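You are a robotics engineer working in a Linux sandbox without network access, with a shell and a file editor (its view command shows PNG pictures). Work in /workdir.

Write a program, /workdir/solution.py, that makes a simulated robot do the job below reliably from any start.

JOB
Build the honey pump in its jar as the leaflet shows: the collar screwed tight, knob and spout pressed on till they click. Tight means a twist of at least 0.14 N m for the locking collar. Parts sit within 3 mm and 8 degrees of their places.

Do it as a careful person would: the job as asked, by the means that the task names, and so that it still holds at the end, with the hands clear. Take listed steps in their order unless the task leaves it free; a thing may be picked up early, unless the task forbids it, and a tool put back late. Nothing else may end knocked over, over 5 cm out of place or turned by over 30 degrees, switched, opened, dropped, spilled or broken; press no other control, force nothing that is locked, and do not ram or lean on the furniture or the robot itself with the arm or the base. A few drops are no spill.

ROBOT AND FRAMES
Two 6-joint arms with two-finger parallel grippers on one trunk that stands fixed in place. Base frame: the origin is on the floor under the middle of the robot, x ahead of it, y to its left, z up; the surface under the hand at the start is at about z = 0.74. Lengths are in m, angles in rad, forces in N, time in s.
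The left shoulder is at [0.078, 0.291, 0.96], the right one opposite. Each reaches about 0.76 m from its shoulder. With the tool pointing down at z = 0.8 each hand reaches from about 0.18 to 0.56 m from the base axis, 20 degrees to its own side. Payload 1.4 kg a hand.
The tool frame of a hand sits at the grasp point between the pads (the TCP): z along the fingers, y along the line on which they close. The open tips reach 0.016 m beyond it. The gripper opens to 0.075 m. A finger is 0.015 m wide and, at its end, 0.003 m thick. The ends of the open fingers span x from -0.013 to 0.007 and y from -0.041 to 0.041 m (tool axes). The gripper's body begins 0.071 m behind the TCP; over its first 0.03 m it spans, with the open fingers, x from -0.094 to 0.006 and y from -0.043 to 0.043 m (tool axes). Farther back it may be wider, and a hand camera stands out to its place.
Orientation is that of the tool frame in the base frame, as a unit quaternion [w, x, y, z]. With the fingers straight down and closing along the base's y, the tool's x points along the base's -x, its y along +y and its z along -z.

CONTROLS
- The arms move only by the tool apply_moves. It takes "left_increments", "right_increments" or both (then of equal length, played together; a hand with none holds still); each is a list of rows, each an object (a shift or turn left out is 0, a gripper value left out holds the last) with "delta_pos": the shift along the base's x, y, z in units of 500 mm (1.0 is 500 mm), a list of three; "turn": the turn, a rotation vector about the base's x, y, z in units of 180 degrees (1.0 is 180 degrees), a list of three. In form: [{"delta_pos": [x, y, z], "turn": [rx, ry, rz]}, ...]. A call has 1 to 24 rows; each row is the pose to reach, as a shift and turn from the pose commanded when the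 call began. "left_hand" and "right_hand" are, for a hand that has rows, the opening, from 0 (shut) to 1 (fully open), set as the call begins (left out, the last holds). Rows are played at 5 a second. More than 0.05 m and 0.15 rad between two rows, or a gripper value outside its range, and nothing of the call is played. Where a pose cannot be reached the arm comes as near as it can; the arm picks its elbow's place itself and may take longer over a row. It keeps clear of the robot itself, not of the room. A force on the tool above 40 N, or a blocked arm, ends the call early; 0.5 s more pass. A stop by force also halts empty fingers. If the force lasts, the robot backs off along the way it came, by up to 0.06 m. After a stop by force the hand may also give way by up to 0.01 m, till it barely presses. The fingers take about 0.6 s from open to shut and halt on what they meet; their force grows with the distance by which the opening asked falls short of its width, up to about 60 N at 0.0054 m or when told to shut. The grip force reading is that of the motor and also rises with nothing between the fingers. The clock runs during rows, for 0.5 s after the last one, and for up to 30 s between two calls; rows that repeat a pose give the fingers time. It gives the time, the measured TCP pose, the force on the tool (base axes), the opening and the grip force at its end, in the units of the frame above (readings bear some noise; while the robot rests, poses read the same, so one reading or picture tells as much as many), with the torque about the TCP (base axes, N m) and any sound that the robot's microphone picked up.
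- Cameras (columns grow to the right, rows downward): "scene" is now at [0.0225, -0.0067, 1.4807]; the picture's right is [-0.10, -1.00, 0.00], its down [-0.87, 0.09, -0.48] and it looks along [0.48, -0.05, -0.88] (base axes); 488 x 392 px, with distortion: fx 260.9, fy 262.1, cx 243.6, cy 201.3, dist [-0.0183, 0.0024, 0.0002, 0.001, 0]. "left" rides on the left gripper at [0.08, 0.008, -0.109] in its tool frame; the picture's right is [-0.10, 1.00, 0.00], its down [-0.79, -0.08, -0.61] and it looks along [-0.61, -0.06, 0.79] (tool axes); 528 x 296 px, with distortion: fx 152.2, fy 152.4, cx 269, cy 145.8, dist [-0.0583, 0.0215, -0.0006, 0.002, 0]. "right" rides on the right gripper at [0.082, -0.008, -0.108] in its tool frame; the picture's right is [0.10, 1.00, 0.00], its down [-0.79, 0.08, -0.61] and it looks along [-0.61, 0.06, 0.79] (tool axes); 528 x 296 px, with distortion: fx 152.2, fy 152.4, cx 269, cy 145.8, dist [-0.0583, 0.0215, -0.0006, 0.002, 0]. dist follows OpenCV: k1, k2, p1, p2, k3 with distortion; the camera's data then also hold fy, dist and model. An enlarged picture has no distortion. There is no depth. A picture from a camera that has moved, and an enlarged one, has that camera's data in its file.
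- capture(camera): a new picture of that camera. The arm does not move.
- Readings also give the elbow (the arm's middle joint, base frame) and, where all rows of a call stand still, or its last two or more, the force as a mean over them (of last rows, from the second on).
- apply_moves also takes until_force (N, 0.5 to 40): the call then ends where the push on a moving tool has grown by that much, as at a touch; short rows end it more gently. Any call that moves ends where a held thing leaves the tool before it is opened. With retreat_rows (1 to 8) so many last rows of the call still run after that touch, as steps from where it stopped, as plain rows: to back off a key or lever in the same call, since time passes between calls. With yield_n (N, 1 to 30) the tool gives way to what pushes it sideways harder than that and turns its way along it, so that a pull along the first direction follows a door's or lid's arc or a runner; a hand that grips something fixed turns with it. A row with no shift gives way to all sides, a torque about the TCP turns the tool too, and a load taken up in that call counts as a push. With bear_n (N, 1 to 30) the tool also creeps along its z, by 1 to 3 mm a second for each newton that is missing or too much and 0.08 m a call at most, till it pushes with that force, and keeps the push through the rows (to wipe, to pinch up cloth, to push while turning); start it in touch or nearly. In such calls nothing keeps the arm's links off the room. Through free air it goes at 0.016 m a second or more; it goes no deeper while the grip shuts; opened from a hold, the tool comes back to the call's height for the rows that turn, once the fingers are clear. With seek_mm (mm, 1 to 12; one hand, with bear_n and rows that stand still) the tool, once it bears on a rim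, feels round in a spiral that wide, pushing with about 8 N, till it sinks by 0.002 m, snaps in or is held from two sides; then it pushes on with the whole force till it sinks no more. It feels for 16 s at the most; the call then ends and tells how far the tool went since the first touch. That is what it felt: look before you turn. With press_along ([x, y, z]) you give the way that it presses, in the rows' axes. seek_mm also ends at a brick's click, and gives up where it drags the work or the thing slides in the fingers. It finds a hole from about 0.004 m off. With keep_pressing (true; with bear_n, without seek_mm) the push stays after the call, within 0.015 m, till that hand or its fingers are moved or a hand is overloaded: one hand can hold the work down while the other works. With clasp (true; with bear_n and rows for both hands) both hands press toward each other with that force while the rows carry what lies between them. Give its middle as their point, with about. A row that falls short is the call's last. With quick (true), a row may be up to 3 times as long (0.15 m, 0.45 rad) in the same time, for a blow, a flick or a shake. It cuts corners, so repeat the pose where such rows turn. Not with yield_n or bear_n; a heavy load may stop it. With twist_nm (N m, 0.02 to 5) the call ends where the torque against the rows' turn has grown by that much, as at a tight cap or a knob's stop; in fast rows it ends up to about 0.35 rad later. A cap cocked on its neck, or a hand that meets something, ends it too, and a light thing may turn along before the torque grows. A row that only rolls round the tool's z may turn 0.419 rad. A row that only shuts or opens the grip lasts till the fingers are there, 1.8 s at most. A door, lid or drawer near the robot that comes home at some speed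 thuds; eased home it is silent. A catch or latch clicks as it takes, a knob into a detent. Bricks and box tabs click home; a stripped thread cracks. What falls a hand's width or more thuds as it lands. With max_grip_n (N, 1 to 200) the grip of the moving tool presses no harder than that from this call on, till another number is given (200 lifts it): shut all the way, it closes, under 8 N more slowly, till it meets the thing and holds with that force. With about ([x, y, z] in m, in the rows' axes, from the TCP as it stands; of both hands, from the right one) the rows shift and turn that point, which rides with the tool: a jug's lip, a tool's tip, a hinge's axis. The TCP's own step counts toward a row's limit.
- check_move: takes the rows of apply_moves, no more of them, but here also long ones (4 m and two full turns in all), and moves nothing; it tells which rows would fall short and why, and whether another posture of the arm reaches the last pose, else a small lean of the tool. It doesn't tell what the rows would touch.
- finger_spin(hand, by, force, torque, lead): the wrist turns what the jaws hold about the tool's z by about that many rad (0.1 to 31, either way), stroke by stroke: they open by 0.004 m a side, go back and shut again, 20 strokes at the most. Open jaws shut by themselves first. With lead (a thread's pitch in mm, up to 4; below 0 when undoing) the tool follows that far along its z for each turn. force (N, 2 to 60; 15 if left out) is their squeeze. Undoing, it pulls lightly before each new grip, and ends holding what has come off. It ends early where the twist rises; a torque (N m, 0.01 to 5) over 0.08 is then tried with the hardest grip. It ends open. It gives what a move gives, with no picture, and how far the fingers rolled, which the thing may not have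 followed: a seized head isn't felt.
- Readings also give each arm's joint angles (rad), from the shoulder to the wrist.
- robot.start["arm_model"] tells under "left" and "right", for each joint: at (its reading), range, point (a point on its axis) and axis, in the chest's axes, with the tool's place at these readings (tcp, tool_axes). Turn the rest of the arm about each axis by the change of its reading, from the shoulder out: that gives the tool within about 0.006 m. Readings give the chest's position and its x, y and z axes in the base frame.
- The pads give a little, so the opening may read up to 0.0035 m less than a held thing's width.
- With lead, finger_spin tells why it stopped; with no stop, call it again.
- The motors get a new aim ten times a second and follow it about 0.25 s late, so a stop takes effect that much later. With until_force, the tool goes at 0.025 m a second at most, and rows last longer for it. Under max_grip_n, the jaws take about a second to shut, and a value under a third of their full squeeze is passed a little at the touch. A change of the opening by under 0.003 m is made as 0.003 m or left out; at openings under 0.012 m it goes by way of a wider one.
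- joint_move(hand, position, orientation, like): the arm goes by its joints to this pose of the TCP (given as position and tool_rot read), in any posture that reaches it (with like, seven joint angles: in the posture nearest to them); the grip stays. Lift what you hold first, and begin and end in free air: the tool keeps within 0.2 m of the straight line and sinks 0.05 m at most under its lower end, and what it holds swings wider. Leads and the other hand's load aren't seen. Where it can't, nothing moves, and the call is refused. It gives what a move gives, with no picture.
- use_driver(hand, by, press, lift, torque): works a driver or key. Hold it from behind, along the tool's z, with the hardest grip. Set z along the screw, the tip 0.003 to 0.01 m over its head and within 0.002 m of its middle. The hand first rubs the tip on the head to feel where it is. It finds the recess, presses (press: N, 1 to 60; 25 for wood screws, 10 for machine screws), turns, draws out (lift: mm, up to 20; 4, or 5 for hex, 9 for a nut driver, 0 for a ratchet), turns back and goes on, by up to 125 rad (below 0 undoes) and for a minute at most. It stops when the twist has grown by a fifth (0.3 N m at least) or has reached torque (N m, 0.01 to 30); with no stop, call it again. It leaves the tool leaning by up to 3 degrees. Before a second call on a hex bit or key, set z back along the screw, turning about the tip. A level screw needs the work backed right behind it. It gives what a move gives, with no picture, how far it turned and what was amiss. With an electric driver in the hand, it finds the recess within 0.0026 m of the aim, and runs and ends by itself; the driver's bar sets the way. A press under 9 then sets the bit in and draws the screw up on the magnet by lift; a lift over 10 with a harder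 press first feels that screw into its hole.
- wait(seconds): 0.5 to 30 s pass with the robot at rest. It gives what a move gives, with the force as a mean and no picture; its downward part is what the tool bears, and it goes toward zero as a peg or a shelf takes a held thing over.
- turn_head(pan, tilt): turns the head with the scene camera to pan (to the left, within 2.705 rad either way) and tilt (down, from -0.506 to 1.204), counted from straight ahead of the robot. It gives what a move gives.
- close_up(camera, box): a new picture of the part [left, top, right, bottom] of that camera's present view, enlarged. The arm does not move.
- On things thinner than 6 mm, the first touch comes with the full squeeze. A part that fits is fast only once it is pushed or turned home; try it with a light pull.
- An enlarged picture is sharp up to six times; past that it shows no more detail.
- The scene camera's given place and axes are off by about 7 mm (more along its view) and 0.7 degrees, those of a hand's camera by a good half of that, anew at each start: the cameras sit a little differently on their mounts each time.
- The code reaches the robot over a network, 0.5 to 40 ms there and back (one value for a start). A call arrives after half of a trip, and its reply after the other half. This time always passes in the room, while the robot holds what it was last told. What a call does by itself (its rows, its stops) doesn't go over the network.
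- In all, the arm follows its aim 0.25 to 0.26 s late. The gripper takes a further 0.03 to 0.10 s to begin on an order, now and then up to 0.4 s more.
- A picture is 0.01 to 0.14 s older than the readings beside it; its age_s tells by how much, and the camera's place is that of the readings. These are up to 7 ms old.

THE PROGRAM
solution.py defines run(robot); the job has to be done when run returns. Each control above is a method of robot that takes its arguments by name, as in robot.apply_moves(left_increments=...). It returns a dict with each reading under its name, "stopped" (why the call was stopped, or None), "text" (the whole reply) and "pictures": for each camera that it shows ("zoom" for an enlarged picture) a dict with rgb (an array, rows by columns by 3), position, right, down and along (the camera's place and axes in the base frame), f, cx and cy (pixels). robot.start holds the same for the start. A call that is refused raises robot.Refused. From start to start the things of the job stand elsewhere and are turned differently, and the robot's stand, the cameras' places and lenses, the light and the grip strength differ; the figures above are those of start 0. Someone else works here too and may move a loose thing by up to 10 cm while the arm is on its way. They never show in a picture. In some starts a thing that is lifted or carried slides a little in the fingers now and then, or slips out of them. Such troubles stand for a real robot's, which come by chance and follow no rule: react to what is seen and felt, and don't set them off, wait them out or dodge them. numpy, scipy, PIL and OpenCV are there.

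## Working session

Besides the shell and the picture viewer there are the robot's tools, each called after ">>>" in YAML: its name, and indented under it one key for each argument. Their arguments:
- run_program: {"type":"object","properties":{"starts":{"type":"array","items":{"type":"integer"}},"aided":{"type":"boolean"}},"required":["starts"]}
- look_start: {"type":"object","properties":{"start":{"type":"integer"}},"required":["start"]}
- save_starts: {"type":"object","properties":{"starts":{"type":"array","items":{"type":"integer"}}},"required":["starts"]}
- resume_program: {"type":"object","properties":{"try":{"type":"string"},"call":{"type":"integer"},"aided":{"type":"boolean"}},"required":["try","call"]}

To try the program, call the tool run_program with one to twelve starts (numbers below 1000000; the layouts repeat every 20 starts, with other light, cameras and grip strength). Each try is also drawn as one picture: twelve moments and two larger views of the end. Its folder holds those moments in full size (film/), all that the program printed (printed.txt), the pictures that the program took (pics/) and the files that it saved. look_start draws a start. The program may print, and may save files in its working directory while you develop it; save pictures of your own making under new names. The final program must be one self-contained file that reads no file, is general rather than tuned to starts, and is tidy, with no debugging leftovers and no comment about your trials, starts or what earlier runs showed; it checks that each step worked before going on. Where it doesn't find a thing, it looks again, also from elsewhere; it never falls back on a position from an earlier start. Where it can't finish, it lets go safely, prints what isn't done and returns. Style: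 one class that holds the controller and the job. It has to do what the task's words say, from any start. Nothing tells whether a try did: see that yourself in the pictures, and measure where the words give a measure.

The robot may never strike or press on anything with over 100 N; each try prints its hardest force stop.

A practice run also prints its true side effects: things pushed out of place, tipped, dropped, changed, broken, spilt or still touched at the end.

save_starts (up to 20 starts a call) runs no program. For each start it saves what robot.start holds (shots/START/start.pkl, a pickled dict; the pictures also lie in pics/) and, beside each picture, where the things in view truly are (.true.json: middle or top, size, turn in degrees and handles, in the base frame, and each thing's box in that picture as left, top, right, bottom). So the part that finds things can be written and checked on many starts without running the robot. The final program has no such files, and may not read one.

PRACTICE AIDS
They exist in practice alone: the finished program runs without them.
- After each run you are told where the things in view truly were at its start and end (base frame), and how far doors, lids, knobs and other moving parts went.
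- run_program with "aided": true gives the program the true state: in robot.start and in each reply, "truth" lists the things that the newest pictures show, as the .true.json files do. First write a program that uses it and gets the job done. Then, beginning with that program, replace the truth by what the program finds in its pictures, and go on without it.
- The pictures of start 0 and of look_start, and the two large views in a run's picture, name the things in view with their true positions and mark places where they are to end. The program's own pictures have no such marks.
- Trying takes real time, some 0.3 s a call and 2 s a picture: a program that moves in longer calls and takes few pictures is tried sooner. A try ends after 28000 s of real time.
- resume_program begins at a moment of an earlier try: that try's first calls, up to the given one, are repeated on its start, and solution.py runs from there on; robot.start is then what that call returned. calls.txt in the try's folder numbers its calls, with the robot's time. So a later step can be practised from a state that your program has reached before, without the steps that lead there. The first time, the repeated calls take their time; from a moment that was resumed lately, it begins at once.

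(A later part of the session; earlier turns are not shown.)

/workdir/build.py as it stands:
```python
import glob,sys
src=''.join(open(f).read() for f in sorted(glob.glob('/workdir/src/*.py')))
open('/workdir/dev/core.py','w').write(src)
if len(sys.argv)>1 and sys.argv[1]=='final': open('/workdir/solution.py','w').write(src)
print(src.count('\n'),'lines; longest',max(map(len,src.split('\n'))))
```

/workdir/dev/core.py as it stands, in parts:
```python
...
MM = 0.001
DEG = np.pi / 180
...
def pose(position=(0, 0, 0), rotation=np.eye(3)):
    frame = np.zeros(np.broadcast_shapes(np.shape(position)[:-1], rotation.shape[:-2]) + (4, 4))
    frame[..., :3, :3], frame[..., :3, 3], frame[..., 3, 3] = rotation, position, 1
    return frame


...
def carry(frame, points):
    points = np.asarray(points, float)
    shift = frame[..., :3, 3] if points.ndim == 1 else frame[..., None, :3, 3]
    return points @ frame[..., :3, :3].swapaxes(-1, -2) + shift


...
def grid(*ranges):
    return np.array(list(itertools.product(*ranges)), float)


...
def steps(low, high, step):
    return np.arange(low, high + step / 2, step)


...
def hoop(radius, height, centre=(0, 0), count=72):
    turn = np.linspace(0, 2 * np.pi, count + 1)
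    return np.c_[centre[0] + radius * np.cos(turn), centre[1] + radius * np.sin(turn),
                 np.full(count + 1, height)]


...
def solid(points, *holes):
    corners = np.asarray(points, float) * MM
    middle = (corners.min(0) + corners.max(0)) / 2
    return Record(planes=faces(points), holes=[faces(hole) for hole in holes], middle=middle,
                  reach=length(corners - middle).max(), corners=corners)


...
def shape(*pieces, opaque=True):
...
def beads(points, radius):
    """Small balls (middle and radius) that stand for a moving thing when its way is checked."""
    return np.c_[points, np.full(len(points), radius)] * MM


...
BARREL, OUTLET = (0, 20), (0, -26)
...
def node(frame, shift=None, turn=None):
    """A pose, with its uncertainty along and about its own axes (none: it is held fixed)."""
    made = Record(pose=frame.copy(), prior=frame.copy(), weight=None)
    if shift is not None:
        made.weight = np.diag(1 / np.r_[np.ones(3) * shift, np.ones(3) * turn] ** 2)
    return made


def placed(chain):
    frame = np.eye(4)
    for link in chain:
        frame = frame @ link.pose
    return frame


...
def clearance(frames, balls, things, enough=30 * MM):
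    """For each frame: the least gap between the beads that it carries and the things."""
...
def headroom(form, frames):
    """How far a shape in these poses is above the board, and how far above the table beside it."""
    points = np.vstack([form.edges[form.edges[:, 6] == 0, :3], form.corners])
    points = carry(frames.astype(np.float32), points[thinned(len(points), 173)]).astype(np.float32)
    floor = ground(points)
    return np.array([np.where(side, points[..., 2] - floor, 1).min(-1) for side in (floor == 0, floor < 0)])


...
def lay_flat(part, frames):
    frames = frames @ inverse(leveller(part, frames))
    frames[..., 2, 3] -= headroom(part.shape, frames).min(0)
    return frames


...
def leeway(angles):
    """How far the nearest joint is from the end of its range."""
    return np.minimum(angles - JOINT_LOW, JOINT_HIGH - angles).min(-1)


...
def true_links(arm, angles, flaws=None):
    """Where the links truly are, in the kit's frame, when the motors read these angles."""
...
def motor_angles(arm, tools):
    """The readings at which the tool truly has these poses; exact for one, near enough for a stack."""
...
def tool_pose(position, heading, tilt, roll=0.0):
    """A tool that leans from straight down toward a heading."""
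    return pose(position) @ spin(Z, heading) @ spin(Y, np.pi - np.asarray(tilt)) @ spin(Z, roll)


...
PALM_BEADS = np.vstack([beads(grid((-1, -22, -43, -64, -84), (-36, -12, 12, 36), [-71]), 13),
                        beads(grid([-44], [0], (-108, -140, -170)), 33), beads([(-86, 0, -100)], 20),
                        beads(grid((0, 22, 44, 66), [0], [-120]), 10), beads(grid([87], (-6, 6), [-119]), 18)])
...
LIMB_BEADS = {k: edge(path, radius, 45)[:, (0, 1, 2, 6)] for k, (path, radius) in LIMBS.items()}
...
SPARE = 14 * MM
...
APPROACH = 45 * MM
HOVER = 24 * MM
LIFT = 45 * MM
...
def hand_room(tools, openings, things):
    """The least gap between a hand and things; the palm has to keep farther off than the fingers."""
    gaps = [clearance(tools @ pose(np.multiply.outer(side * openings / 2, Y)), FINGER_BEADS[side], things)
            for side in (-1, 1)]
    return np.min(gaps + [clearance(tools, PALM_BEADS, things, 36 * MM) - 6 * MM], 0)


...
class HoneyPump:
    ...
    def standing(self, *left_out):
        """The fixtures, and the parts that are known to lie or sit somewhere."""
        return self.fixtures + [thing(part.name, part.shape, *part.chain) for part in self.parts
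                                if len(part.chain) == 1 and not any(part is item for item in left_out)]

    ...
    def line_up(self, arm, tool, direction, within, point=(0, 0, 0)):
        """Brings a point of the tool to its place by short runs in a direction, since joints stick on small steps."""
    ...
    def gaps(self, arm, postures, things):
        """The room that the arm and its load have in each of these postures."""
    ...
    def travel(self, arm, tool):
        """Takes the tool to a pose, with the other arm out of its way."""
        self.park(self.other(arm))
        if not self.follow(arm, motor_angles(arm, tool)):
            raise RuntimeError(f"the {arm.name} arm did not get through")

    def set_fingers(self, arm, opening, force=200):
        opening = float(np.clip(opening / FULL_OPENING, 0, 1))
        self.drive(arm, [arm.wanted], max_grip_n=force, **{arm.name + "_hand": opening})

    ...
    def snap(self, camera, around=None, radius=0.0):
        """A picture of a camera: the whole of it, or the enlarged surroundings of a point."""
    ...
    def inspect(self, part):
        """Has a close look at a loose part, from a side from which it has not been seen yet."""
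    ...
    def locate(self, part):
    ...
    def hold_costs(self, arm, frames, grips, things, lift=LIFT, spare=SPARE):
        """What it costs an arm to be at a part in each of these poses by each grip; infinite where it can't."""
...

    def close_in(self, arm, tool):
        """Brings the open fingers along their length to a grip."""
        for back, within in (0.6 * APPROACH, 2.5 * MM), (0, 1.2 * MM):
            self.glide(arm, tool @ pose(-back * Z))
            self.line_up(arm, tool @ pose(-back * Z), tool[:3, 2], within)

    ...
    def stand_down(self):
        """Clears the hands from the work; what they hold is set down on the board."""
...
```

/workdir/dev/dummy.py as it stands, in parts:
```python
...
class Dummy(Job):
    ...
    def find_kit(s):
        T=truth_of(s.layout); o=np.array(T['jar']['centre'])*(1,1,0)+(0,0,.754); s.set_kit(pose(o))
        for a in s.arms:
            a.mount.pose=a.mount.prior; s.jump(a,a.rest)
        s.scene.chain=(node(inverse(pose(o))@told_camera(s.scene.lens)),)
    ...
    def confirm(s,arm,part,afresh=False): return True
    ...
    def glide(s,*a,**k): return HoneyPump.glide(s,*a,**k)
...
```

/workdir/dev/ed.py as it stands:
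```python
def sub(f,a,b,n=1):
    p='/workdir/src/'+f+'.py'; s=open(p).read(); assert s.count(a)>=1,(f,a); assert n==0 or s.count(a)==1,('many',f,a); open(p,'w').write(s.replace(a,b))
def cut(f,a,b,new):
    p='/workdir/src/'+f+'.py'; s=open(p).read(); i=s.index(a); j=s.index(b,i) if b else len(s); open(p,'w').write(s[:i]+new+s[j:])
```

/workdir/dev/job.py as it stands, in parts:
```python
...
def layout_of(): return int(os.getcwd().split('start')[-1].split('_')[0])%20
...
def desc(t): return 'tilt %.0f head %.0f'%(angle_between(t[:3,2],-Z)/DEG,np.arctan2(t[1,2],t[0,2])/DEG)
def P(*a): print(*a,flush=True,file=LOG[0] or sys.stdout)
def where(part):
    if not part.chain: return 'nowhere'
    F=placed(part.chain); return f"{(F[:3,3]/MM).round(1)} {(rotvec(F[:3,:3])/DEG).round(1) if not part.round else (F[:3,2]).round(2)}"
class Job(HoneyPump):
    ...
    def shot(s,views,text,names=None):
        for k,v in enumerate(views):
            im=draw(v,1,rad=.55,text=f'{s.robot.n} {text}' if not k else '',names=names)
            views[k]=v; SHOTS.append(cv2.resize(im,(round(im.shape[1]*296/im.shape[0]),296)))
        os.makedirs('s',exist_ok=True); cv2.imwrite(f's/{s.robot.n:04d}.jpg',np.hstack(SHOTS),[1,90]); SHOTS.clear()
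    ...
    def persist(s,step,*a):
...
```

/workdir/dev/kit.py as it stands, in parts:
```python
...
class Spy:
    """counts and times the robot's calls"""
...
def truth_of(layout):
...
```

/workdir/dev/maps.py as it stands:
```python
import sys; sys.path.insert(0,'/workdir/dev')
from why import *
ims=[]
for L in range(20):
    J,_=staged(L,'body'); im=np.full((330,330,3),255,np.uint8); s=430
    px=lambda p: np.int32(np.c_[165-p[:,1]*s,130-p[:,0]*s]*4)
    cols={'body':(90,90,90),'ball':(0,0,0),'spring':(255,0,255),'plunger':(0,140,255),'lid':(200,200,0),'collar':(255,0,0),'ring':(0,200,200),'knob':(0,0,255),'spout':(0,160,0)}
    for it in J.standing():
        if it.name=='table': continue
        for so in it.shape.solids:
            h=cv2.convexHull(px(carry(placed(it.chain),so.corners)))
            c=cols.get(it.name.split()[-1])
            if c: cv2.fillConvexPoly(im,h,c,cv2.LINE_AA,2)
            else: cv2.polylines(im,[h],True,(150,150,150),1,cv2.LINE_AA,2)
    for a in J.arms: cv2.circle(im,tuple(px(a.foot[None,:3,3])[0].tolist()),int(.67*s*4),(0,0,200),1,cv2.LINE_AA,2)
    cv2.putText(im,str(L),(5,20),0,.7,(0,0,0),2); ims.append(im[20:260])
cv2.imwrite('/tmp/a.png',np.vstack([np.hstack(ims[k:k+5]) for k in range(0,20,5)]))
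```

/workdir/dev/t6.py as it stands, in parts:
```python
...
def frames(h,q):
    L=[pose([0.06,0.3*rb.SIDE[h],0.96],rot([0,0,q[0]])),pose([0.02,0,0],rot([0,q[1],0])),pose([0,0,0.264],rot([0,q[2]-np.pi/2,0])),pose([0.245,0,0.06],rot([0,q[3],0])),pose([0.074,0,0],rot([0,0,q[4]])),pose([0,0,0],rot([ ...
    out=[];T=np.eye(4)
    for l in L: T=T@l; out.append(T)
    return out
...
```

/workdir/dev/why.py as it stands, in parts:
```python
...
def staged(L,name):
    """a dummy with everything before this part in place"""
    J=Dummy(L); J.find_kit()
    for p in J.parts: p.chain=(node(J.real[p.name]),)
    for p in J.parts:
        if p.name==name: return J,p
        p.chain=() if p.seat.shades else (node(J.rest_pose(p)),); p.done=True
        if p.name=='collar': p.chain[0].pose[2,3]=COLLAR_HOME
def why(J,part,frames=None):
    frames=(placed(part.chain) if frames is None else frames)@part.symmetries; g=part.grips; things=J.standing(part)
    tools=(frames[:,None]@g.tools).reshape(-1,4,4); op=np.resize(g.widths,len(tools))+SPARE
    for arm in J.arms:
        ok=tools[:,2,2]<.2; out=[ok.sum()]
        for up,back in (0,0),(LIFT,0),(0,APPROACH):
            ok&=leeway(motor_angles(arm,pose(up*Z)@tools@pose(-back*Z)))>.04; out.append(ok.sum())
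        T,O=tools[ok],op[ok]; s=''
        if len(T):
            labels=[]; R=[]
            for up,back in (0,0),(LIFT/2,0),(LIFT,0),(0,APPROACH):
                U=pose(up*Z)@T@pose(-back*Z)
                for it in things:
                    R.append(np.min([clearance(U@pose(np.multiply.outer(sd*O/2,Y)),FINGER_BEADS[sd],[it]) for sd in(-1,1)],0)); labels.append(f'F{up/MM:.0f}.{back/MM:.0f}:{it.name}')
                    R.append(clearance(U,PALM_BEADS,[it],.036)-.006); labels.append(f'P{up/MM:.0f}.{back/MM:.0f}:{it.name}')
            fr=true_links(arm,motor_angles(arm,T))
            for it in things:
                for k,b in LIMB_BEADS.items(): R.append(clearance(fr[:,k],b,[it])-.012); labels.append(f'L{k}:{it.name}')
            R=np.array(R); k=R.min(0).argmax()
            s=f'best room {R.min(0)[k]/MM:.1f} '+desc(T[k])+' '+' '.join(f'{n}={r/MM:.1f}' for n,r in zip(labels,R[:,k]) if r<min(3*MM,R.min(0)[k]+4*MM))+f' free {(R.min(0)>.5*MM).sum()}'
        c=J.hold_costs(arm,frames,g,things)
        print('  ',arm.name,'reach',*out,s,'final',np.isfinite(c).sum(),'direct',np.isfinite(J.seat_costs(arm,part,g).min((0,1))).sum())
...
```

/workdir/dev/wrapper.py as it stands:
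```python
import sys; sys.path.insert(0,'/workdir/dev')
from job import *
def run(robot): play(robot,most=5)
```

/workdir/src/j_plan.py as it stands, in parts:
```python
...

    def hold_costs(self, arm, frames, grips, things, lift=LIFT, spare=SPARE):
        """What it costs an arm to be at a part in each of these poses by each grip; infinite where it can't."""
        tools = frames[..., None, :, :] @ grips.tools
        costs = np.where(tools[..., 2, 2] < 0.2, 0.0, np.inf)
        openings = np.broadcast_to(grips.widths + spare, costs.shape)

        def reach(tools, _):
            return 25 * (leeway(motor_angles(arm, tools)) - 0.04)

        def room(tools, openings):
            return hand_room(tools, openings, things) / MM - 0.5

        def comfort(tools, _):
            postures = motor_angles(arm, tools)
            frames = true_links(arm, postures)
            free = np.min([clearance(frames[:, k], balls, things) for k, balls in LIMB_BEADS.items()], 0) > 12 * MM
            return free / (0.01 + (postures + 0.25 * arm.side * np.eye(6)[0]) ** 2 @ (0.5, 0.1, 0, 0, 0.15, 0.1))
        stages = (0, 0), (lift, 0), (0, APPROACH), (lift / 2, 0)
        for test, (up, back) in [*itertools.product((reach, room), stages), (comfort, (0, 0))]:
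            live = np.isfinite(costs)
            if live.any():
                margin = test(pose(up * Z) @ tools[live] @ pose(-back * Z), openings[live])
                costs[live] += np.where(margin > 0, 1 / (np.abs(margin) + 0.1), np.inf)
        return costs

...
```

View /tmp/a.png

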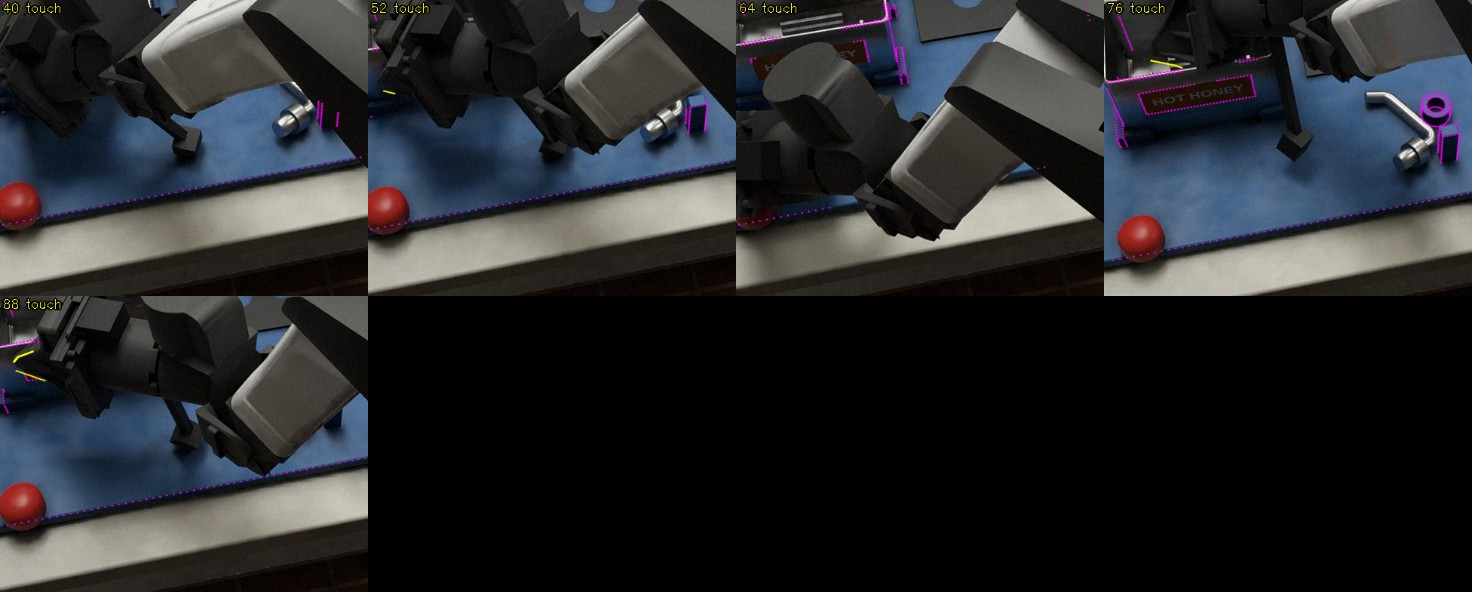

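```bash
cd /workdir; cp dev/wrapper.py solution.py
cat > /tmp/e.py <<'E'
import sys; sys.path.insert(0,'/workdir/dev')
from ed import sub,cut
sub('e_arm','''solid(grid((-20, 80), (-12, 12), (-128, -112))),
             solid(grid((70, 104), (-22, 22), (-136, -104))))''','''solid(grid((-20, 80), (-12, 12), (-128, -112))),
             solid(grid((73, 103), (-19, 19), (-131, -101))))''')
sub('e_arm','beads(grid((0, 22, 44, 66), [0], [-120]), 10), beads(grid([87], (-6, 6), [-119]), 18)])','beads(grid((0, 22, 44, 66), [0], [-120]), 8), beads(grid([88], (-7, 7), [-116]), 14.5)])')
sub('f_grips','''    return np.min(gaps + [clearance(tools, PALM_BEADS, things, 36 * MM) - 6 * MM], 0)''','''    palm = clearance(tools, PALM_BEADS, things, 36 * MM)
    return np.min(gaps + [np.maximum(palm - 6 * MM, palm / 3)], 0)''')
cut('j_plan','        def comfort(tools, _):','        for test, (up, back)','''        def elbow_room(tools, _):
            return limb_room(true_links(arm, motor_angles(arm, tools)), things) / (3 * MM) - 1

        def comfort(tools, _):
            postures = motor_angles(arm, tools) + 0.25 * arm.side * np.eye(6)[0]
            return 1 / (0.01 + postures ** 2 @ (0.5, 0.1, 0, 0, 0.15, 0.1))
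        stages = (0, 0), (lift, 0), (0, APPROACH), (lift / 2, 0)
''')
sub('j_plan','[*itertools.product((reach, room), stages), (comfort, (0, 0))]','[*itertools.product((reach, room), stages), (elbow_room, (0, 0)), (comfort, (0, 0))]')
sub('f_grips','def grips(','''def limb_room(frames, things):
    return np.min([clearance(frames[:, k], balls, things) for k, balls in LIMB_BEADS.items()], 0)


def grips(''')
sub('g_control','''        gaps = [clearance(frames[:, k], balls, things) for k, balls in LIMB_BEADS.items()]
        gaps.append(hand_room(frames[:, 6], arm.width, things))''','''        gaps = [limb_room(frames, things), hand_room(frames[:, 6], arm.width, things)]''')
sub('f_grips','grips(grid([0], [0], (6, 9)), [Y], 38, (8, 11, 13)), tint="red")','grips(grid([0], [0], (6, 9)), [Y], 38, (8, 11, 13)),\n                 grips([(0, 0, 13)], [Y], 38, (8, 11, 13), 0.5), tint="red")')
sub('f_grips','grips(grid([38.2], [0], (17, 22)), [Y, -Y], 48.8, cost=0.3)','grips(grid([38.2], [0], (17, 23)), [Y, -Y], 48.8, (4, 8, 11, 13), 0.3)')
sub('f_grips','''grips([(*OUTLET, 90)], around, 24.5, (2, 8), 0.4), weight''','''grips([(*OUTLET, 90)], around, 24.5, (2, 8), 0.4), grips([(*BARREL, 55)], [Y, -Y], 31.6, (2, 8)),
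                 weight''')
E
python3 /tmp/e.py; python3 build.py; sed -i 's/R.append(clearance(U,PALM_BEADS,\[it\],.036)-.006)/R.append((lambda g:np.maximum(g-.006,g\/3))(clearance(U,PALM_BEADS,[it],.036)))/; s/clearance(fr\[:,k\],b,\[it\])-.012/clearance(fr[:,k],b,[it])-.003/' dev/why.py; export OMP_NUM_THREADS=1 OPENBLAS_NUM_THREADS=1; python3 dev/why.py 3:collar 7:knob 8:collar 9:knob 10:lid 11:ring 16:spring 17:collar 17:lid 4:body | grep -v "reach [0-9]* 0 "
```

```text
1935 lines; longest 126
3:collar [-182.5 -175.    -5. ] [-0.44 -0.01  0.9 ] jar [ 0.415 -0.085]
   left reach 3912 637 619 563 best room 1.1 tilt 33 head -125 P0.0:trunk=1.1 P0.45:jar=1.6 P0.45:lid=1.3 free 2 final 2 direct 102
   right reach 3912 1111 1038 948 best room -0.5 tilt 31 head 138 P0.0:stands=-0.5 P0.0:trunk=1.9 free 0 final 0 direct 124
7:knob [106.6 -38.1   3.1] [0.16 0.01 0.99] jar [ 0.465 -0.035]
   left reach 5850 527 524 483 best room -6.8 tilt 68 head -94 P0.0:board=-3.6 P0.0:table=-6.8 P22.0:board=-4.0 P0.45:board=-5.2 free 0 final 0 direct 162
   right reach 5850 765 718 599 best room 0.5 tilt 43 head 84 F0.0:jar=1.9 P0.0:lid=2.5 F22.0:jar=1.9 F22.0:lid=0.5 P22.0:lid=2.5 free 0 final 0 direct 166
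8:collar [-191.2 -168.3    7.1] [-0.99  0.1  -0.  ] jar [ 0.465 -0.135]
   left reach 4524 935 931 764 best room -3.8 tilt 32 head -96 P0.0:trunk=-3.8 P22.0:trunk=-3.8 P45.0:trunk=-3.8 P0.45:trunk=-3.0 free 0 final 0 direct 66
   right reach 4524 1081 989 913 best room 2.6 tilt 15 head -177 P0.0:stands=2.6 free 9 final 10 direct 132
9:knob [129.9 -47.7 -13.4] [ 0.1  -0.13  0.99] jar [ 0.515 -0.185]
   right reach 5850 644 626 558 best room -1.9 tilt 27 head 29 P0.0:jar=-1.9 P0.0:lid=0.0 P22.0:jar=-1.9 P22.0:lid=-1.9 free 0 final 0 direct 185
10:lid [118.  -94.7   0.4] [ 0.7 13.7  2.3] jar [ 0.515 -0.135]
   right reach 623 45 42 42 best room 1.1 tilt 31 head 4 P0.0:jar=1.1 P22.0:jar=1.1 free 17 final 17 direct 47
11:ring [-189.8  -67.1   -3. ] [ 0. -0. -1.] jar [ 0.465 -0.135]
   left reach 3888 716 688 648 best room -2.0 tilt 45 head -57 F0.0:board=-0.5 F0.0:table=-0.8 F0.0:knob=-2.0 P45.0:trunk=-1.2 P0.45:trunk=-1.1 L3:trunk=1.0 free 0 final 0 direct 66
   right reach 3888 1618 1570 1416 best room 1.3 tilt 7 head -177 L3:body=1.3 free 6 final 6 direct 138
16:spring [125.8 103.3  -3.2] [0.98 0.19 0.  ] jar [ 0.515 -0.135]
   left reach 13824 1870 1866 1794 best room -3.7 tilt 48 head -7 F0.0:board=-2.0 P0.0:stands=-1.6 P0.0:jar=-3.7 F0.0:table=-2.5 P22.0:jar=-3.7 P45.0:jar=-3.7 F0.45:jar=-1.8 P0.45:jar=-2.1 free 0 final 0 direct 92
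   right reach 13824 2518 2510 2024 best room -3.4 tilt 46 head 22 P0.0:jar=-3.0 F0.0:table=-0.3 P22.0:jar=-3.0 P45.0:jar=-3.0 P0.45:jar=-3.4 free 0 final 0 direct 236
17:collar [100.3 -57.5   0. ] [ 0. -0.  1.] jar [ 0.615 -0.085]
   right reach 3888 276 267 249 best room -9.6 tilt 90 head 55 F0.0:stands=-9.6 F0.0:jar=-9.1 P0.0:table=-7.0 F22.0:jar=-9.1 P22.0:table=-8.7 F45.0:jar=-9.1 P45.0:table=-8.8 F45.0:lid=-7.0 P0.45:table=-7.0 L2:stands=-7.0 free 0 final 0 direct 48
17:lid [  65.2 -205.5    0. ] [  -0.   -0. -133.] jar [ 0.615 -0.085]
   right reach 640 127 125 125 best room 12.5 tilt 30 head -43  free 29 final 29 direct 7
4:body [136.9 224.5   5.2] [-105.5  -36.1 -105.5] jar [ 0.515 -0.135]
   left reach 986 103 103 92 best room 3.9 tilt 47 head 23  free 1 final 1 direct 60
```

```bash
cd /workdir; cat > /tmp/t.py <<'E'
import sys; sys.path.insert(0,'/workdir/dev')
from why import *
h,t,r=grid(steps(-180,170,10),steps(0,75,5),steps(-180,165,15)).T*DEG
tips=Record(tools=tool_pose((0,0,0),h,t,r)@pose(np.array([-1,0,-15])*MM),widths=np.zeros(len(h)))
for a in '2:collar 17:collar 7:knob 9:knob 16:spring'.split():
    L,name=a.split(':'); J,p=staged(int(L),name); F=placed(p.chain); print(a,where(p),truth_of(int(L))[name].get('tilt'))
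    if name=='knob': F=lay_flat(p,F); p.chain=(node(F),)
    mid=carry(F,p.shape.middle); C=carry(F,p.shape.corners); top=np.r_[mid[:2],C[:,2].max()]
    # where could it be picked
    good=[]
    for d in .04,.08,.12:
      for ang in range(0,360,30):
        u=rot(ang*DEG*Z)@X; way=pose(np.outer(np.linspace(0,d,9),u))@F
        free=clearance(pose(2*MM*Z)@way,p.beads,J.standing(p)).min()>-1*MM and abs(headroom(p.shape,way[-1]).min())<2*MM
        if not free: continue
        c=min(J.hold_costs(arm,way[-1]@p.symmetries,p.grips,J.standing(p)).min() for arm in J.arms)
        if c>6: continue
        out=[]
        for kind,pt,things in ('top',top+3*MM*Z,J.standing(p)),('side',mid+3*MM*Z-u*(((mid-C)@u).max()+6*MM),J.standing()):
            for arm in J.arms:
                c0=J.hold_costs(arm,pose(pt),tips,things,spare=0)
                k=np.flatnonzero(np.isfinite(c0))
                if len(k):
                    sub=Record(tools=tips.tools[k],widths=tips.widths[k])
                    c1=c0[k]+J.hold_costs(arm,pose(pt+np.outer([d/2,d],u)),sub,J.standing(p),spare=0).max(0)
                    if np.isfinite(c1.min()): j=k[c1.argmin()]; out.append(f'{kind} {arm.name[0]} {c1.min():.1f} n{np.isfinite(c1).sum()} h{h[j]/DEG:.0f} t{t[j]/DEG:.0f} r{r[j]/DEG:.0f}')
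        print('  ',d,ang,'pick %.1f'%c,' | '.join(out),flush=True)
E
export OMP_NUM_THREADS=1 OPENBLAS_NUM_THREADS=1; time timeout 570 python3 /tmp/t.py
```

```text
2:collar [140.8 -21.5 -14. ] [-0.  0.  1.] 0
   0.12 270 pick 1.2 
17:collar [100.3 -57.5   0. ] [ 0. -0.  1.] 0
   0.08 240 pick 0.9 top r 3.3 n5 h40 t55 r105
   0.08 270 pick 0.9 top r 3.5 n6 h40 t55 r105
   0.12 240 pick 0.6 top r 3.0 n5 h40 t55 r105
   0.12 270 pick 0.9 top r 3.8 n1 h40 t55 r105
7:knob [106.6 -38.1   3.1] [0.16 0.01 0.99] 0
   0.04 90 pick 2.2 top l 4.9 n7 h-80 t55 r-30 | top r 2.3 n88 h80 t55 r45 | side r 1.9 n107 h70 t50 r60
   0.04 240 pick 2.1 top r 1.6 n195 h70 t50 r75
   0.04 270 pick 1.5 top r 1.5 n232 h70 t50 r75
   0.08 90 pick 2.2 top l 4.7 n7 h-80 t55 r-30 | top r 3.2 n25 h90 t55 r0 | side r 2.9 n31 h80 t50 r45
   0.08 240 pick 0.8 top r 1.5 n216 h70 t50 r75
   0.08 270 pick 0.7 top r 1.5 n233 h70 t50 r75
   0.12 90 pick 1.4 top l 4.4 n7 h-80 t55 r-30 | top r 3.8 n9 h90 t55 r0 | side r 4.2 n7 h90 t50 r0
   0.12 240 pick 0.6 top r 1.5 n205 h70 t45 r60
   0.12 270 pick 0.6 top r 1.5 n215 h60 t35 r45
9:knob [129.9 -47.7 -13.4] [ 0.1  -0.13  0.99] 0
   0.04 30 pick 2.2 top r 3.3 n20 h50 t50 r30
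   0.04 60 pick 1.7 top r 3.1 n45 h60 t50 r15 | side r 3.6 n29 h50 t40 r30
   0.04 300 pick 1.1 top r 2.0 n63 h50 t55 r45
   0.04 330 pick 1.1 top r 3.0 n28 h40 t45 r30
   0.08 270 pick 1.2 top r 2.0 n100 h50 t55 r45
   0.12 270 pick 0.8 top r 2.4 n70 h50 t55 r45
16:spring [125.8 103.3  -3.2] [0.98 0.19 0.  ] 90
real	0m27.533s
user	0m27.198s
sys	0m0.244s
```

```bash
cd /workdir; cat > /tmp/t.py <<'E'
import sys; sys.path.insert(0,'/workdir/dev')
from why import *
h,t,r=grid(steps(-100,100,4),steps(20,75,2.5),steps(-180,170,10)).T*DEG
tips=tool_pose((0,0,0),h,t,r)@pose(np.array([-1,0,-15])*MM)
J,p=staged(2,'collar'); F=placed(p.chain)
for early in 0,1:
  things=[it for it in J.standing(p) if not early or it.name not in('lid','body','plunger')]
  for off in (0,0,26),(-4,-3,24),(-14,-10,26),(-10,22,20),(0,24,20),(-14,10,26),(0,-24,20):
    pt=F[:3,3]+np.array(off)*MM
    for arm in J.arms:
        T=pose(pt)@tips; q=motor_angles(arm,T); k=np.flatnonzero(leeway(q+(0,0,.1,0,0,0))>0.02)
        if not len(k): continue
        room=np.minimum(hand_room(T[k],np.zeros(len(k)),things),limb_room(true_links(arm,q[k]),things)); j=k[room.argmax()]
        print(early,off,arm.name,len(k),'room %.1f n %d'%(room.max()/MM,(room>0).sum()),f'h{h[j]/DEG:.0f} t{t[j]/DEG:.0f} r{r[j]/DEG:.0f}',q[j].round(2))
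E
export OMP_NUM_THREADS=1 OPENBLAS_NUM_THREADS=1; time timeout 570 python3 /tmp/t.py
```

```text
0 (0, 0, 26) left 3812 room -1.7 n 0 h-56 t58 r30 [-0.36  1.51  0.44  0.28 -0.51  0.89]
0 (0, 0, 26) right 4228 room 0.6 n 5 h40 t45 r130 [0.3  1.49 0.53 0.37 0.28 1.98]
0 (-4, -3, 24) left 3967 room -2.2 n 0 h-44 t65 r-90 [-0.29  1.49  0.74 -0.19 -0.43 -1.35]
0 (-4, -3, 24) right 4606 room 1.1 n 3 h36 t52 r10 [0.37 1.5  0.4  0.33 0.2  0.02]
0 (-14, -10, 26) left 4453 room -1.7 n 0 h-48 t70 r-80 [-0.29  1.5   0.79 -0.31 -0.52 -1.19]
0 (-14, -10, 26) right 5602 room 1.8 n 17 h48 t55 r40 [0.29 1.52 0.4  0.33 0.44 0.36]
0 (-10, 22, 20) left 5226 room -0.7 n 0 h-44 t52 r-10 [-0.34  1.51  0.4   0.36 -0.33  0.1 ]
0 (-10, 22, 20) right 4164 room -1.4 n 0 h36 t55 r30 [0.39 1.47 0.52 0.2  0.2  0.38]
0 (0, 24, 20) left 4551 room 0.3 n 1 h-40 t42 r-130 [-0.29  1.55  0.4   0.49 -0.27 -1.96]
0 (0, 24, 20) right 3386 room -2.2 n 0 h36 t68 r70 [ 0.34  1.44  0.86 -0.33  0.27  1.11]
0 (-14, 10, 26) left 5162 room -1.0 n 0 h-52 t58 r-20 [-0.32  1.52  0.39  0.3  -0.49 -0.  ]
0 (-14, 10, 26) right 4920 room -0.1 n 0 h48 t58 r30 [0.33 1.49 0.49 0.22 0.42 0.23]
0 (0, -24, 20) left 2945 room -7.3 n 0 h-48 t75 r-80 [-0.3   1.7   0.46 -0.3  -0.52 -1.24]
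0 (0, -24, 20) right 4970 room 1.7 n 36 h36 t40 r130 [0.28 1.47 0.52 0.47 0.22 2.  ]
1 (0, 0, 26) left 3812 room 0.1 n 1 h-24 t50 r-60 [-0.38  1.5   0.42  0.34 -0.03 -1.02]
1 (0, 0, 26) right 4228 room 1.9 n 32 h40 t50 r110 [0.29 1.49 0.55 0.26 0.31 1.65]
1 (-4, -3, 24) left 3967 room -0.1 n 0 h-48 t65 r-70 [-0.28  1.56  0.53 -0.03 -0.5  -0.96]
1 (-4, -3, 24) right 4606 room 1.4 n 13 h44 t50 r110 [0.27 1.55 0.44 0.33 0.37 1.58]
1 (-14, -10, 26) left 4453 room -0.4 n 0 h-32 t50 r-60 [-0.38  1.47  0.48  0.31 -0.14 -0.93]
1 (-14, -10, 26) right 5602 room 2.0 n 38 h48 t50 r110 [0.25 1.5  0.52 0.33 0.44 1.52]
1 (-10, 22, 20) left 5226 room 0.0 n 2 h-44 t48 r-110 [-0.27  1.52  0.49  0.37 -0.36 -1.57]
1 (-10, 22, 20) right 4164 room -0.3 n 0 h44 t50 r110 [0.31 1.58 0.39 0.34 0.34 1.62]
1 (0, 24, 20) left 4551 room 1.6 n 11 h-36 t45 r-110 [-0.29  1.51  0.48  0.39 -0.24 -1.68]
1 (0, 24, 20) right 3386 room 0.0 n 1 h36 t50 r110 [0.34 1.51 0.54 0.23 0.22 1.73]
1 (-14, 10, 26) left 5162 room 0.5 n 11 h-36 t50 r-40 [-0.35  1.51  0.37  0.4  -0.21 -0.52]
1 (-14, 10, 26) right 4920 room 0.4 n 8 h32 t50 r50 [0.37 1.44 0.53 0.3  0.15 0.75]
1 (0, -24, 20) left 2945 room -2.1 n 0 h-20 t55 r-40 [-0.45  1.53  0.41  0.23  0.08 -0.76]
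1 (0, -24, 20) right 4970 room 2.8 n 67 h36 t45 r110 [0.27 1.46 0.57 0.35 0.25 1.66]
real	0m12.993s
user	0m12.763s
sys	0m0.224s
```

```bash
cd /workdir; cat > /tmp/e.py <<'E'
import sys; sys.path.insert(0,'/workdir/dev')
from ed import sub,cut
sub('j_plan','lift=LIFT, spare=SPARE):','lift=LIFT, spare=SPARE, approach=APPROACH):')
sub('j_plan','(0, APPROACH), (lift / 2, 0)','(0, approach), (lift / 2, 0)')
open('/workdir/src/j_plan.py','a').write('''
    def plan_drag(self, part):
        """The arm, the pose of its shut fingertips on a part, and the shift to where the part can be taken."""
        frame, things = placed(part.chain), self.standing(part)
        corners = carry(frame, part.shape.corners)
        top = corners[corners[:, 2] > corners[:, 2].max() - 1.5 * MM].mean(0)
        shifts = np.multiply.outer((0.04, 0.08, 0.12), hoop(1, 0, count=24)[1:]).reshape(-1, 3)
        ways = pose(np.multiply.outer(steps(0.125, 1, 0.125), shifts)) @ frame
        shifts = shifts[(clearance(pose(3 * MM * Z) @ ways, part.beads, things).min(0) > -1 * MM)
                        & (np.abs(headroom(part.shape, ways[-1]).min(0)) < 3 * MM)]
        ends = pose(shifts)[:, None] @ frame @ part.symmetries
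        picks = np.min([self.hold_costs(arm, ends, part.grips, things) for arm in self.arms], (0, 2, 3))
        tips = tool_pose(top, *grid(steps(-180, 175, 5), steps(0, 70, 5), steps(-180, 170, 10)).T * DEG)
        tips = tips @ pose(np.array([-1, 0, -15]) * MM)
        best = np.inf, None
        for arm in self.arms:
            costs = self.hold_costs(arm, np.eye(4), Record(tools=tips, widths=0.0), things, HOVER, 0, 0)
            few = np.argsort(costs)[:150]
            ways = pose(np.multiply.outer((0.3, 0.6, 1), shifts))
            costs = (self.hold_costs(arm, ways, Record(tools=tips[few], widths=0.0), things, HOVER, 0, 0).mean(0)
                     + costs[few] + picks[:, None])
            if costs.min(initial=np.inf) < best[0]:
                shift, k = np.unravel_index(costs.argmin(), costs.shape)
                best = costs.min(), (arm, tips[few[k]], shifts[shift])
        if not best[1]:
            raise RuntimeError(f"no hand can get at the {part.name}")
        self.cost = best[0]
        return best[1]
''')
sub('k_handle','    def close_in(','''    def drag(self, part):
        """Draws a part that can't be gripped where it is to a better place, with the shut fingertips on top of it."""
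        arm, tool, shift = self.plan_drag(part)
        seen = carry(placed(part.chain), part.shape.middle)
        self.set_fingers(arm, 0, 20)
        self.travel(arm, pose(HOVER * Z) @ tool)
        if not self.confirm(arm, part):
            raise RuntimeError(f"the {part.name} was not where it had been")
        tool = pose(carry(placed(part.chain), part.shape.middle) - seen) @ tool
        self.line_up(arm, pose(5 * MM * Z) @ tool, -Z, 1.5 * MM, 15 * MM * Z)
        arm.push = 3.0
        self.glide(arm, pose(-3 * MM * Z) @ tool, 0.1)
        self.glide(arm, pose(shift - 3 * MM * Z) @ tool, 0.15)
        arm.push = 0.0
        self.glide(arm, pose(shift + HOVER * Z) @ tool)
        part.chain, part.views = (node(pose(shift) @ placed(part.chain), 3 * MM, 5 * DEG),), []

    def close_in(''')
E
python3 /tmp/e.py; python3 build.py; cat > /tmp/t.py <<'E'
import sys; sys.path.insert(0,'/workdir/dev')
from why import *
for a in '2:collar 17:collar 7:knob 9:knob 16:spring'.split():
    L,name=a.split(':'); J,p=staged(int(L),name); t=time.time()
    if name=='knob': p.chain=(node(lay_flat(p,placed(p.chain))),)
    try: arm,T,sh=J.plan_drag(p); print(a,arm.name,desc(T),sh.round(3),'%.1f'%J.cost,motor_angles(arm,T).round(2),'%.0fs'%(time.time()-t)); J.drag(p)
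    except RuntimeError as e: print(a,e)
E
export OMP_NUM_THREADS=1 OPENBLAS_NUM_THREADS=1; time timeout 570 python3 /tmp/t.py
```

```text
1980 lines; longest 126
2:collar right tilt 45 head 40 [-0.   -0.12  0.  ] 38.8 [0.3  1.49 0.53 0.37 0.28 1.98] 1s
17:collar right tilt 55 head 45 [-0.06  -0.104  0.   ] 4.1 [0.03 1.42 0.7  0.2  0.6  1.42] 2s
7:knob right tilt 50 head 70 [-0.031 -0.116  0.   ] 2.1 [0.18 1.09 1.19 0.31 0.73 0.39] 10s
9:knob right tilt 45 head 40 [ 0.021 -0.077  0.   ] 2.9 [-0.03  1.07  1.18  0.23  0.49 -0.04] 2s
16:spring no hand can get at the spring
real	0m42.350s
user	0m41.082s
sys	0m1.227s
```

```bash
cd /workdir; cat > /tmp/t.py <<'E'
import sys; sys.path.insert(0,'/workdir/dev')
from why import *
J,part=staged(16,'spring'); self=J
frame, things = placed(part.chain), self.standing(part)
corners = carry(frame, part.shape.corners)
top = corners[corners[:, 2] > corners[:, 2].max() - 1.5 * MM].mean(0); print(top,truth_of(16)['spring'])
shifts = np.multiply.outer((0.04, 0.08, 0.12), hoop(1, 0, count=24)[1:]).reshape(-1, 3)
ways = pose(np.multiply.outer(steps(0.125, 1, 0.125), shifts)) @ frame
print((clearance(pose(3 * MM * Z) @ ways, part.beads, things).min(0)/MM).round().reshape(3,-1)); print((headroom(part.shape, ways[-1]).min(0)/MM).round().reshape(3,-1))
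ends = pose(shifts)[:, None] @ frame @ part.symmetries
picks = np.min([self.hold_costs(arm, ends, part.grips, things) for arm in self.arms], (0, 2, 3)); print(picks.round(1).reshape(3,-1))
tips = tool_pose(top, *grid(steps(-180, 175, 5), steps(0, 70, 5), steps(-180, 170, 10)).T * DEG)@ pose(np.array([-1, 0, -15]) * MM)
for arm in self.arms:
    costs = self.hold_costs(arm, np.eye(4), Record(tools=tips, widths=0.0), things, HOVER, 0, 0); print(np.isfinite(costs).sum(),costs.min())
E
export OMP_NUM_THREADS=1 OPENBLAS_NUM_THREADS=1; time timeout 570 python3 /tmp/t.py
```

```text
[0.1528 0.1084 0.0076] {'name': 'pump spring', 'centre': [0.669, -0.027, 0.751], 'size': [0.022, 0.021, 0.055], 'yaw': 100.0, 'tilt': 90, 'foot_top_z': [0.735, 0.766], 'box': [205, 165, 215, 177]}
[[-25. -23. -18. -12.  -5.   3.   3.  -6.  -6.  -6.  -6.  -6.  -6.  -6.  -6.  -6.   3.   3.  -5. -12. -18. -23. -25. -25.]
 [-25. -25. -25. -25. -12.   3.  -6.  -6.  -6.  -6.  -6.  -6.  -6.  -6.  -6.  -6.  -6.   3. -12. -25. -25. -25. -25. -25.]
 [-25. -25. -25. -25. -15.   3.  -6.  -6.  -6.  -6.  -6.  -6.  -6.  -6.  -6.  -6.  -6.   3. -20. -25. -25. -25. -25. -25.]]
[[ -0.  -0.  -0.  -0.  -0.  -0.  -0. -14. -14. -14. -14. -14. -14. -14. -14. -14.  -0.  -0.  -0.  -0.  -0.  -0.  -0.  -0.]
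 [ -0.  -0.  -0.  -0.  -0.  -0. -14. -14. -14. -14. -14. -14. -14. -14. -14. -14. -14.  -0.  -0.  -0.  -0.  -0.  -0.  -0.]
 [ -0.  -0.  -0.  -0.  -0.  -0. -14. -14. -14. -14. -14. -14. -14. -14. -14. -14. -14.  -0.  -0.  -0.  -0.  -0.  -0.  -0.]]
[[inf inf inf inf inf inf inf inf 4.7 inf inf inf inf inf inf inf inf inf inf inf inf inf inf inf]
 [inf inf inf inf inf inf inf inf inf inf inf inf inf inf inf inf inf inf inf inf inf inf inf inf]
 [inf inf inf inf inf inf inf inf inf inf inf inf inf inf inf inf inf inf inf inf inf inf inf inf]]
120 1.6578588717499594
234 1.245970450556332
real	0m25.480s
user	0m22.129s
sys	0m3.326s
```

```bash
cd /workdir; cat > solution.py <<'E'
import sys; sys.path.insert(0,'/workdir/dev')
from job import *
import job
def run(robot):
    job.LOG[0]=open('log.txt','w')
    spy=Spy(robot); J=Job(spy); J.layout=layout_of(); J.verbose=2; J.most_troubles=3
    J.find_kit(); J.persist(J.find_parts)
    p=J.kit.collar if J.layout in(2,17) else J.kit.knob
    J.locate(p); P(where(p)); arm,T,sh=J.plan_drag(p); P(arm.name,desc(T),sh,J.cost)
    J.drag(p); P('expected',where(p)); J.shot([J.snap(J.scene,placed(p.chain)[:3,3],.1)],'after'); J.inspect(p); P(where(p)); J.stand_down()
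E
```

```text
(no output)
```

>>> run_program:
  starts: [22,17,7,9]

```text
start 22: the program crashed; ended at 51 s after 30 calls; force stops 0; side effects: none; picture: runs/049_start22/film.png
truly, at the start (base frame, m): pump body middle [0.559, 0.221, 0.81], turned -114.0 degrees; valve ball middle [0.44, 0.22, 0.768], turned -90.0 degrees; valve ball middle [0.44, 0.13, 0.768], turned -90.0 degrees; pump spring middle [0.705, 0.209, 0.751], turned -91.0 degrees; pump plunger middle [0.403, 0.265, 0.796], turned -58.0 degrees; jar lid middle [0.639, -0.198, 0.768], turned -26.0 degrees; portion ring middle [0.524, -0.216, 0.759], turned -84.0 degrees; locking collar middle [0.705, -0.007, 0.753], turned -107.0 degrees; pump knob middle [0.385, 0.033, 0.761], turned -26.0 degrees; pump spout middle [0.471, 0.006, 0.766], turned 18.0 degrees; green staff t-shirt middle [0.55, -0.405, 0.784], its own corners (two of the hem, then the upper outer ends) [[0.454, -0.423, 0.742], [0.565, -0.389, 0.741], [0.456, -0.503, 0.749], [0.474, -0.343, 0.741]], the middle of its top edge [0.656, -0.435, 0.746], 12% lying open; honey jar middle [0.565, 0.015, 0.799], turned -90.0 degrees; pump board middle [0.535, 0.015, 0.77], turned -90.0 degrees
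truly, at the end (base frame, m): pump body middle [0.559, 0.221, 0.81], turned -114.0 degrees; pump spring middle [0.705, 0.209, 0.751], turned -91.0 degrees; pump plunger middle [0.403, 0.265, 0.796], turned -58.0 degrees; jar lid middle [0.639, -0.198, 0.768], turned -26.0 degrees; portion ring middle [0.524, -0.216, 0.759], turned -84.0 degrees; locking collar middle [0.705, -0.007, 0.753], turned -107.0 degrees; pump knob middle [0.385, 0.033, 0.761], turned -26.0 degrees; pump spout middle [0.471, 0.006, 0.766], turned 18.0 degrees; honey jar middle [0.565, 0.015, 0.799], turned -90.0 degrees; pump board middle [0.535, 0.015, 0.77], turned -90.0 degrees; pump leaflet middle [0.886, -0.058, 0.873], turned -95.0 degrees; green staff t-shirt middle [0.55, -0.405, 0.784], its own corners (two of the hem, then the upper outer ends) [[0.454, -0.423, 0.742], [0.565, -0.389, 0.741], [0.456, -0.503, 0.749], [0.474, -0.343, 0.741]], the middle of its top edge [0.656, -0.435, 0.746], 12% lying open
Traceback (most recent call last):
  File "solution.py", line 9, in run
    J.locate(p); P(where(p)); arm,T,sh=J.plan_drag(p); P(arm.name,desc(T),sh,J.cost)
                                       ~~~~~~~~~~~^^^
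  File "/workdir/dev/core.py", line 1617, in plan_drag
    raise RuntimeError(f"no hand can get at the {part.name}")
RuntimeError: no hand can get at the collar

start 17: the program crashed; ended at 64 s after 36 calls; force stops 0; side effects: none; picture: runs/049_start17/film.png
truly, at the start (base frame, m): pump body middle [0.635, 0.134, 0.81], turned -19.0 degrees; valve ball middle [0.49, 0.12, 0.768], turned -90.0 degrees; valve ball middle [0.49, 0.03, 0.768], turned -90.0 degrees; pump spring middle [0.507, 0.088, 0.781], turned -6.0 degrees; pump plunger middle [0.431, 0.158, 0.782], turned -89.0 degrees; jar lid middle [0.68, -0.29, 0.768], turned 137.0 degrees; portion ring middle [0.502, -0.236, 0.759], turned 96.0 degrees; pump knob middle [0.472, -0.036, 0.766], turned -31.0 degrees; pump spout middle [0.41, -0.193, 0.75], turned 171.0 degrees; pump board middle [0.585, -0.085, 0.77], turned -90.0 degrees; honey jar middle [0.615, -0.085, 0.799], turned -90.0 degrees
truly, at the end (base frame, m): pump body middle [0.635, 0.134, 0.81], turned -19.0 degrees; valve ball middle [0.49, 0.12, 0.768], turned -90.0 degrees; pump spring middle [0.507, 0.088, 0.781], turned -6.0 degrees; pump plunger middle [0.431, 0.158, 0.782], turned -89.0 degrees; jar lid middle [0.68, -0.29, 0.768], turned 137.0 degrees; portion ring middle [0.502, -0.236, 0.759], turned 96.0 degrees; locking collar middle [0.715, -0.143, 0.767], turned -151.0 degrees; pump knob middle [0.472, -0.036, 0.766], turned -31.0 degrees; pump spout middle [0.41, -0.193, 0.75], turned 171.0 degrees; honey jar middle [0.615, -0.085, 0.799], turned -90.0 degrees; pump board middle [0.585, -0.085, 0.77], turned -90.0 degrees; pump leaflet middle [0.921, -0.155, 0.873], turned -98.0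 degrees; green staff t-shirt middle [0.6, -0.505, 0.784], its own corners (two of the hem, then the upper outer ends) [[0.504, -0.523, 0.742], [0.615, -0.489, 0.741], [0.506, -0.603, 0.749], [0.524, -0.443, 0.741]], the middle of its top edge [0.706, -0.535, 0.746], 12% lying open
Traceback (most recent call last):
  File "solution.py", line 10, in run
    J.drag(p); P('expected',where(p)); J.shot([J.snap(J.scene,placed(p.chain)[:3,3],.1)],'after'); J.inspect(p); P(where(p)); J.stand_down()
    ~~~~~~^^^
  File "/workdir/dev/core.py", line 1647, in drag
    raise RuntimeError(f"the {part.name} was not where it had been")
RuntimeError: the collar was not where it had been

start 7: the program ran to its end; ended at 99 s after 49 calls; force stops 0; side effects: none; picture: runs/049_start7/film.png
truly, at the start (base frame, m): pump body middle [0.549, 0.233, 0.81], turned 109.0 degrees; valve ball middle [0.34, 0.17, 0.768], turned -90.0 degrees; valve ball middle [0.34, 0.08, 0.768], turned -90.0 degrees; pump spring middle [0.387, 0.071, 0.781], turned -114.0 degrees; pump plunger middle [0.593, 0.062, 0.782], turned -167.0 degrees; jar lid middle [0.538, -0.269, 0.768], turned 153.0 degrees; portion ring middle [0.313, -0.179, 0.759], turned -174.0 degrees; locking collar middle [0.284, -0.111, 0.762], turned -45.0 degrees; pump knob middle [0.574, -0.073, 0.766], turned -167.0 degrees; pump spout middle [0.291, -0.027, 0.757], turned 171.0 degrees; honey jar middle [0.465, -0.035, 0.799], turned -90.0 degrees; pump board middle [0.435, -0.035, 0.77], turned -90.0 degrees; green staff t-shirt middle [0.45, -0.455, 0.784], its own corners (two of the hem, then the upper outer ends) [[0.354, -0.473, 0.742], [0.465, -0.439, 0.741], [0.356, -0.553, 0.749],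 [0.374, -0.393, 0.741]], the middle of its top edge [0.556, -0.485, 0.746], 12% lying open
truly, at the end (base frame, m): pump body middle [0.549, 0.233, 0.81], turned 109.0 degrees; valve ball middle [0.34, 0.17, 0.768], turned -90.0 degrees; valve ball middle [0.34, 0.08, 0.768], turned -90.0 degrees; pump spring middle [0.387, 0.071, 0.781], turned -114.0 degrees; pump plunger middle [0.593, 0.062, 0.782], turned -167.0 degrees; jar lid middle [0.538, -0.269, 0.768], turned 153.0 degrees; portion ring middle [0.313, -0.179, 0.759], turned -174.0 degrees; locking collar middle [0.284, -0.111, 0.762], turned -45.0 degrees; pump knob middle [0.541, -0.179, 0.766], turned -164.0 degrees; pump spout middle [0.291, -0.027, 0.757], turned 171.0 degrees; green staff t-shirt middle [0.45, -0.455, 0.784], its own corners (two of the hem, then the upper outer ends) [[0.354, -0.473, 0.742], [0.465, -0.439, 0.741], [0.356, -0.553, 0.749], [0.374, -0.393, 0.741]], the middle of its top edge [0.556, -0.485, 0.746], 12% lying open; folded green t-shirt middle [0.455, -0.794, 0.769], turned -89.0 degrees

start 9: the program ran to its end; ended at 88 s after 49 calls; force stops 0; side effects: none; picture: runs/049_start9/film.png
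truly, at the start (base frame, m): pump body middle [0.41, 0.084, 0.81], turned 174.0 degrees; valve ball middle [0.39, 0.02, 0.768], turned -90.0 degrees; valve ball middle [0.39, -0.07, 0.768], turned -90.0 degrees; pump spring middle [0.62, -0.08, 0.781], turned -118.0 degrees; pump plunger middle [0.431, -0.006, 0.796], turned 148.0 degrees; jar lid middle [0.564, -0.38, 0.768], turned 127.0 degrees; portion ring middle [0.425, -0.136, 0.759], turned -97.0 degrees; locking collar middle [0.356, -0.33, 0.767], turned -176.0 degrees; pump knob middle [0.645, -0.233, 0.752], turned 101.0 degrees; pump spout middle [0.346, -0.449, 0.754], turned -147.0 degrees; honey jar middle [0.515, -0.185, 0.799], turned -90.0 degrees; pump board middle [0.485, -0.185, 0.77], turned -90.0 degrees
truly, at the end (base frame, m): pump body middle [0.41, 0.084, 0.81], turned 174.0 degrees; valve ball middle [0.39, 0.02, 0.768], turned -90.0 degrees; pump spring middle [0.62, -0.08, 0.781], turned -118.0 degrees; pump plunger middle [0.431, -0.006, 0.796], turned 148.0 degrees; jar lid middle [0.564, -0.38, 0.768], turned 127.0 degrees; portion ring middle [0.425, -0.136, 0.759], turned -97.0 degrees; locking collar middle [0.356, -0.33, 0.767], turned -176.0 degrees; pump knob middle [0.644, -0.226, 0.752], turned 101.0 degrees; pump spout middle [0.346, -0.449, 0.754], turned -147.0 degrees; green staff t-shirt middle [0.5, -0.605, 0.784], its own corners (two of the hem, then the upper outer ends) [[0.404, -0.623, 0.742], [0.515, -0.589, 0.741], [0.406, -0.703, 0.749], [0.424, -0.543, 0.741]], the middle of its top edge [0.606, -0.635, 0.746], 12% lying open
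```

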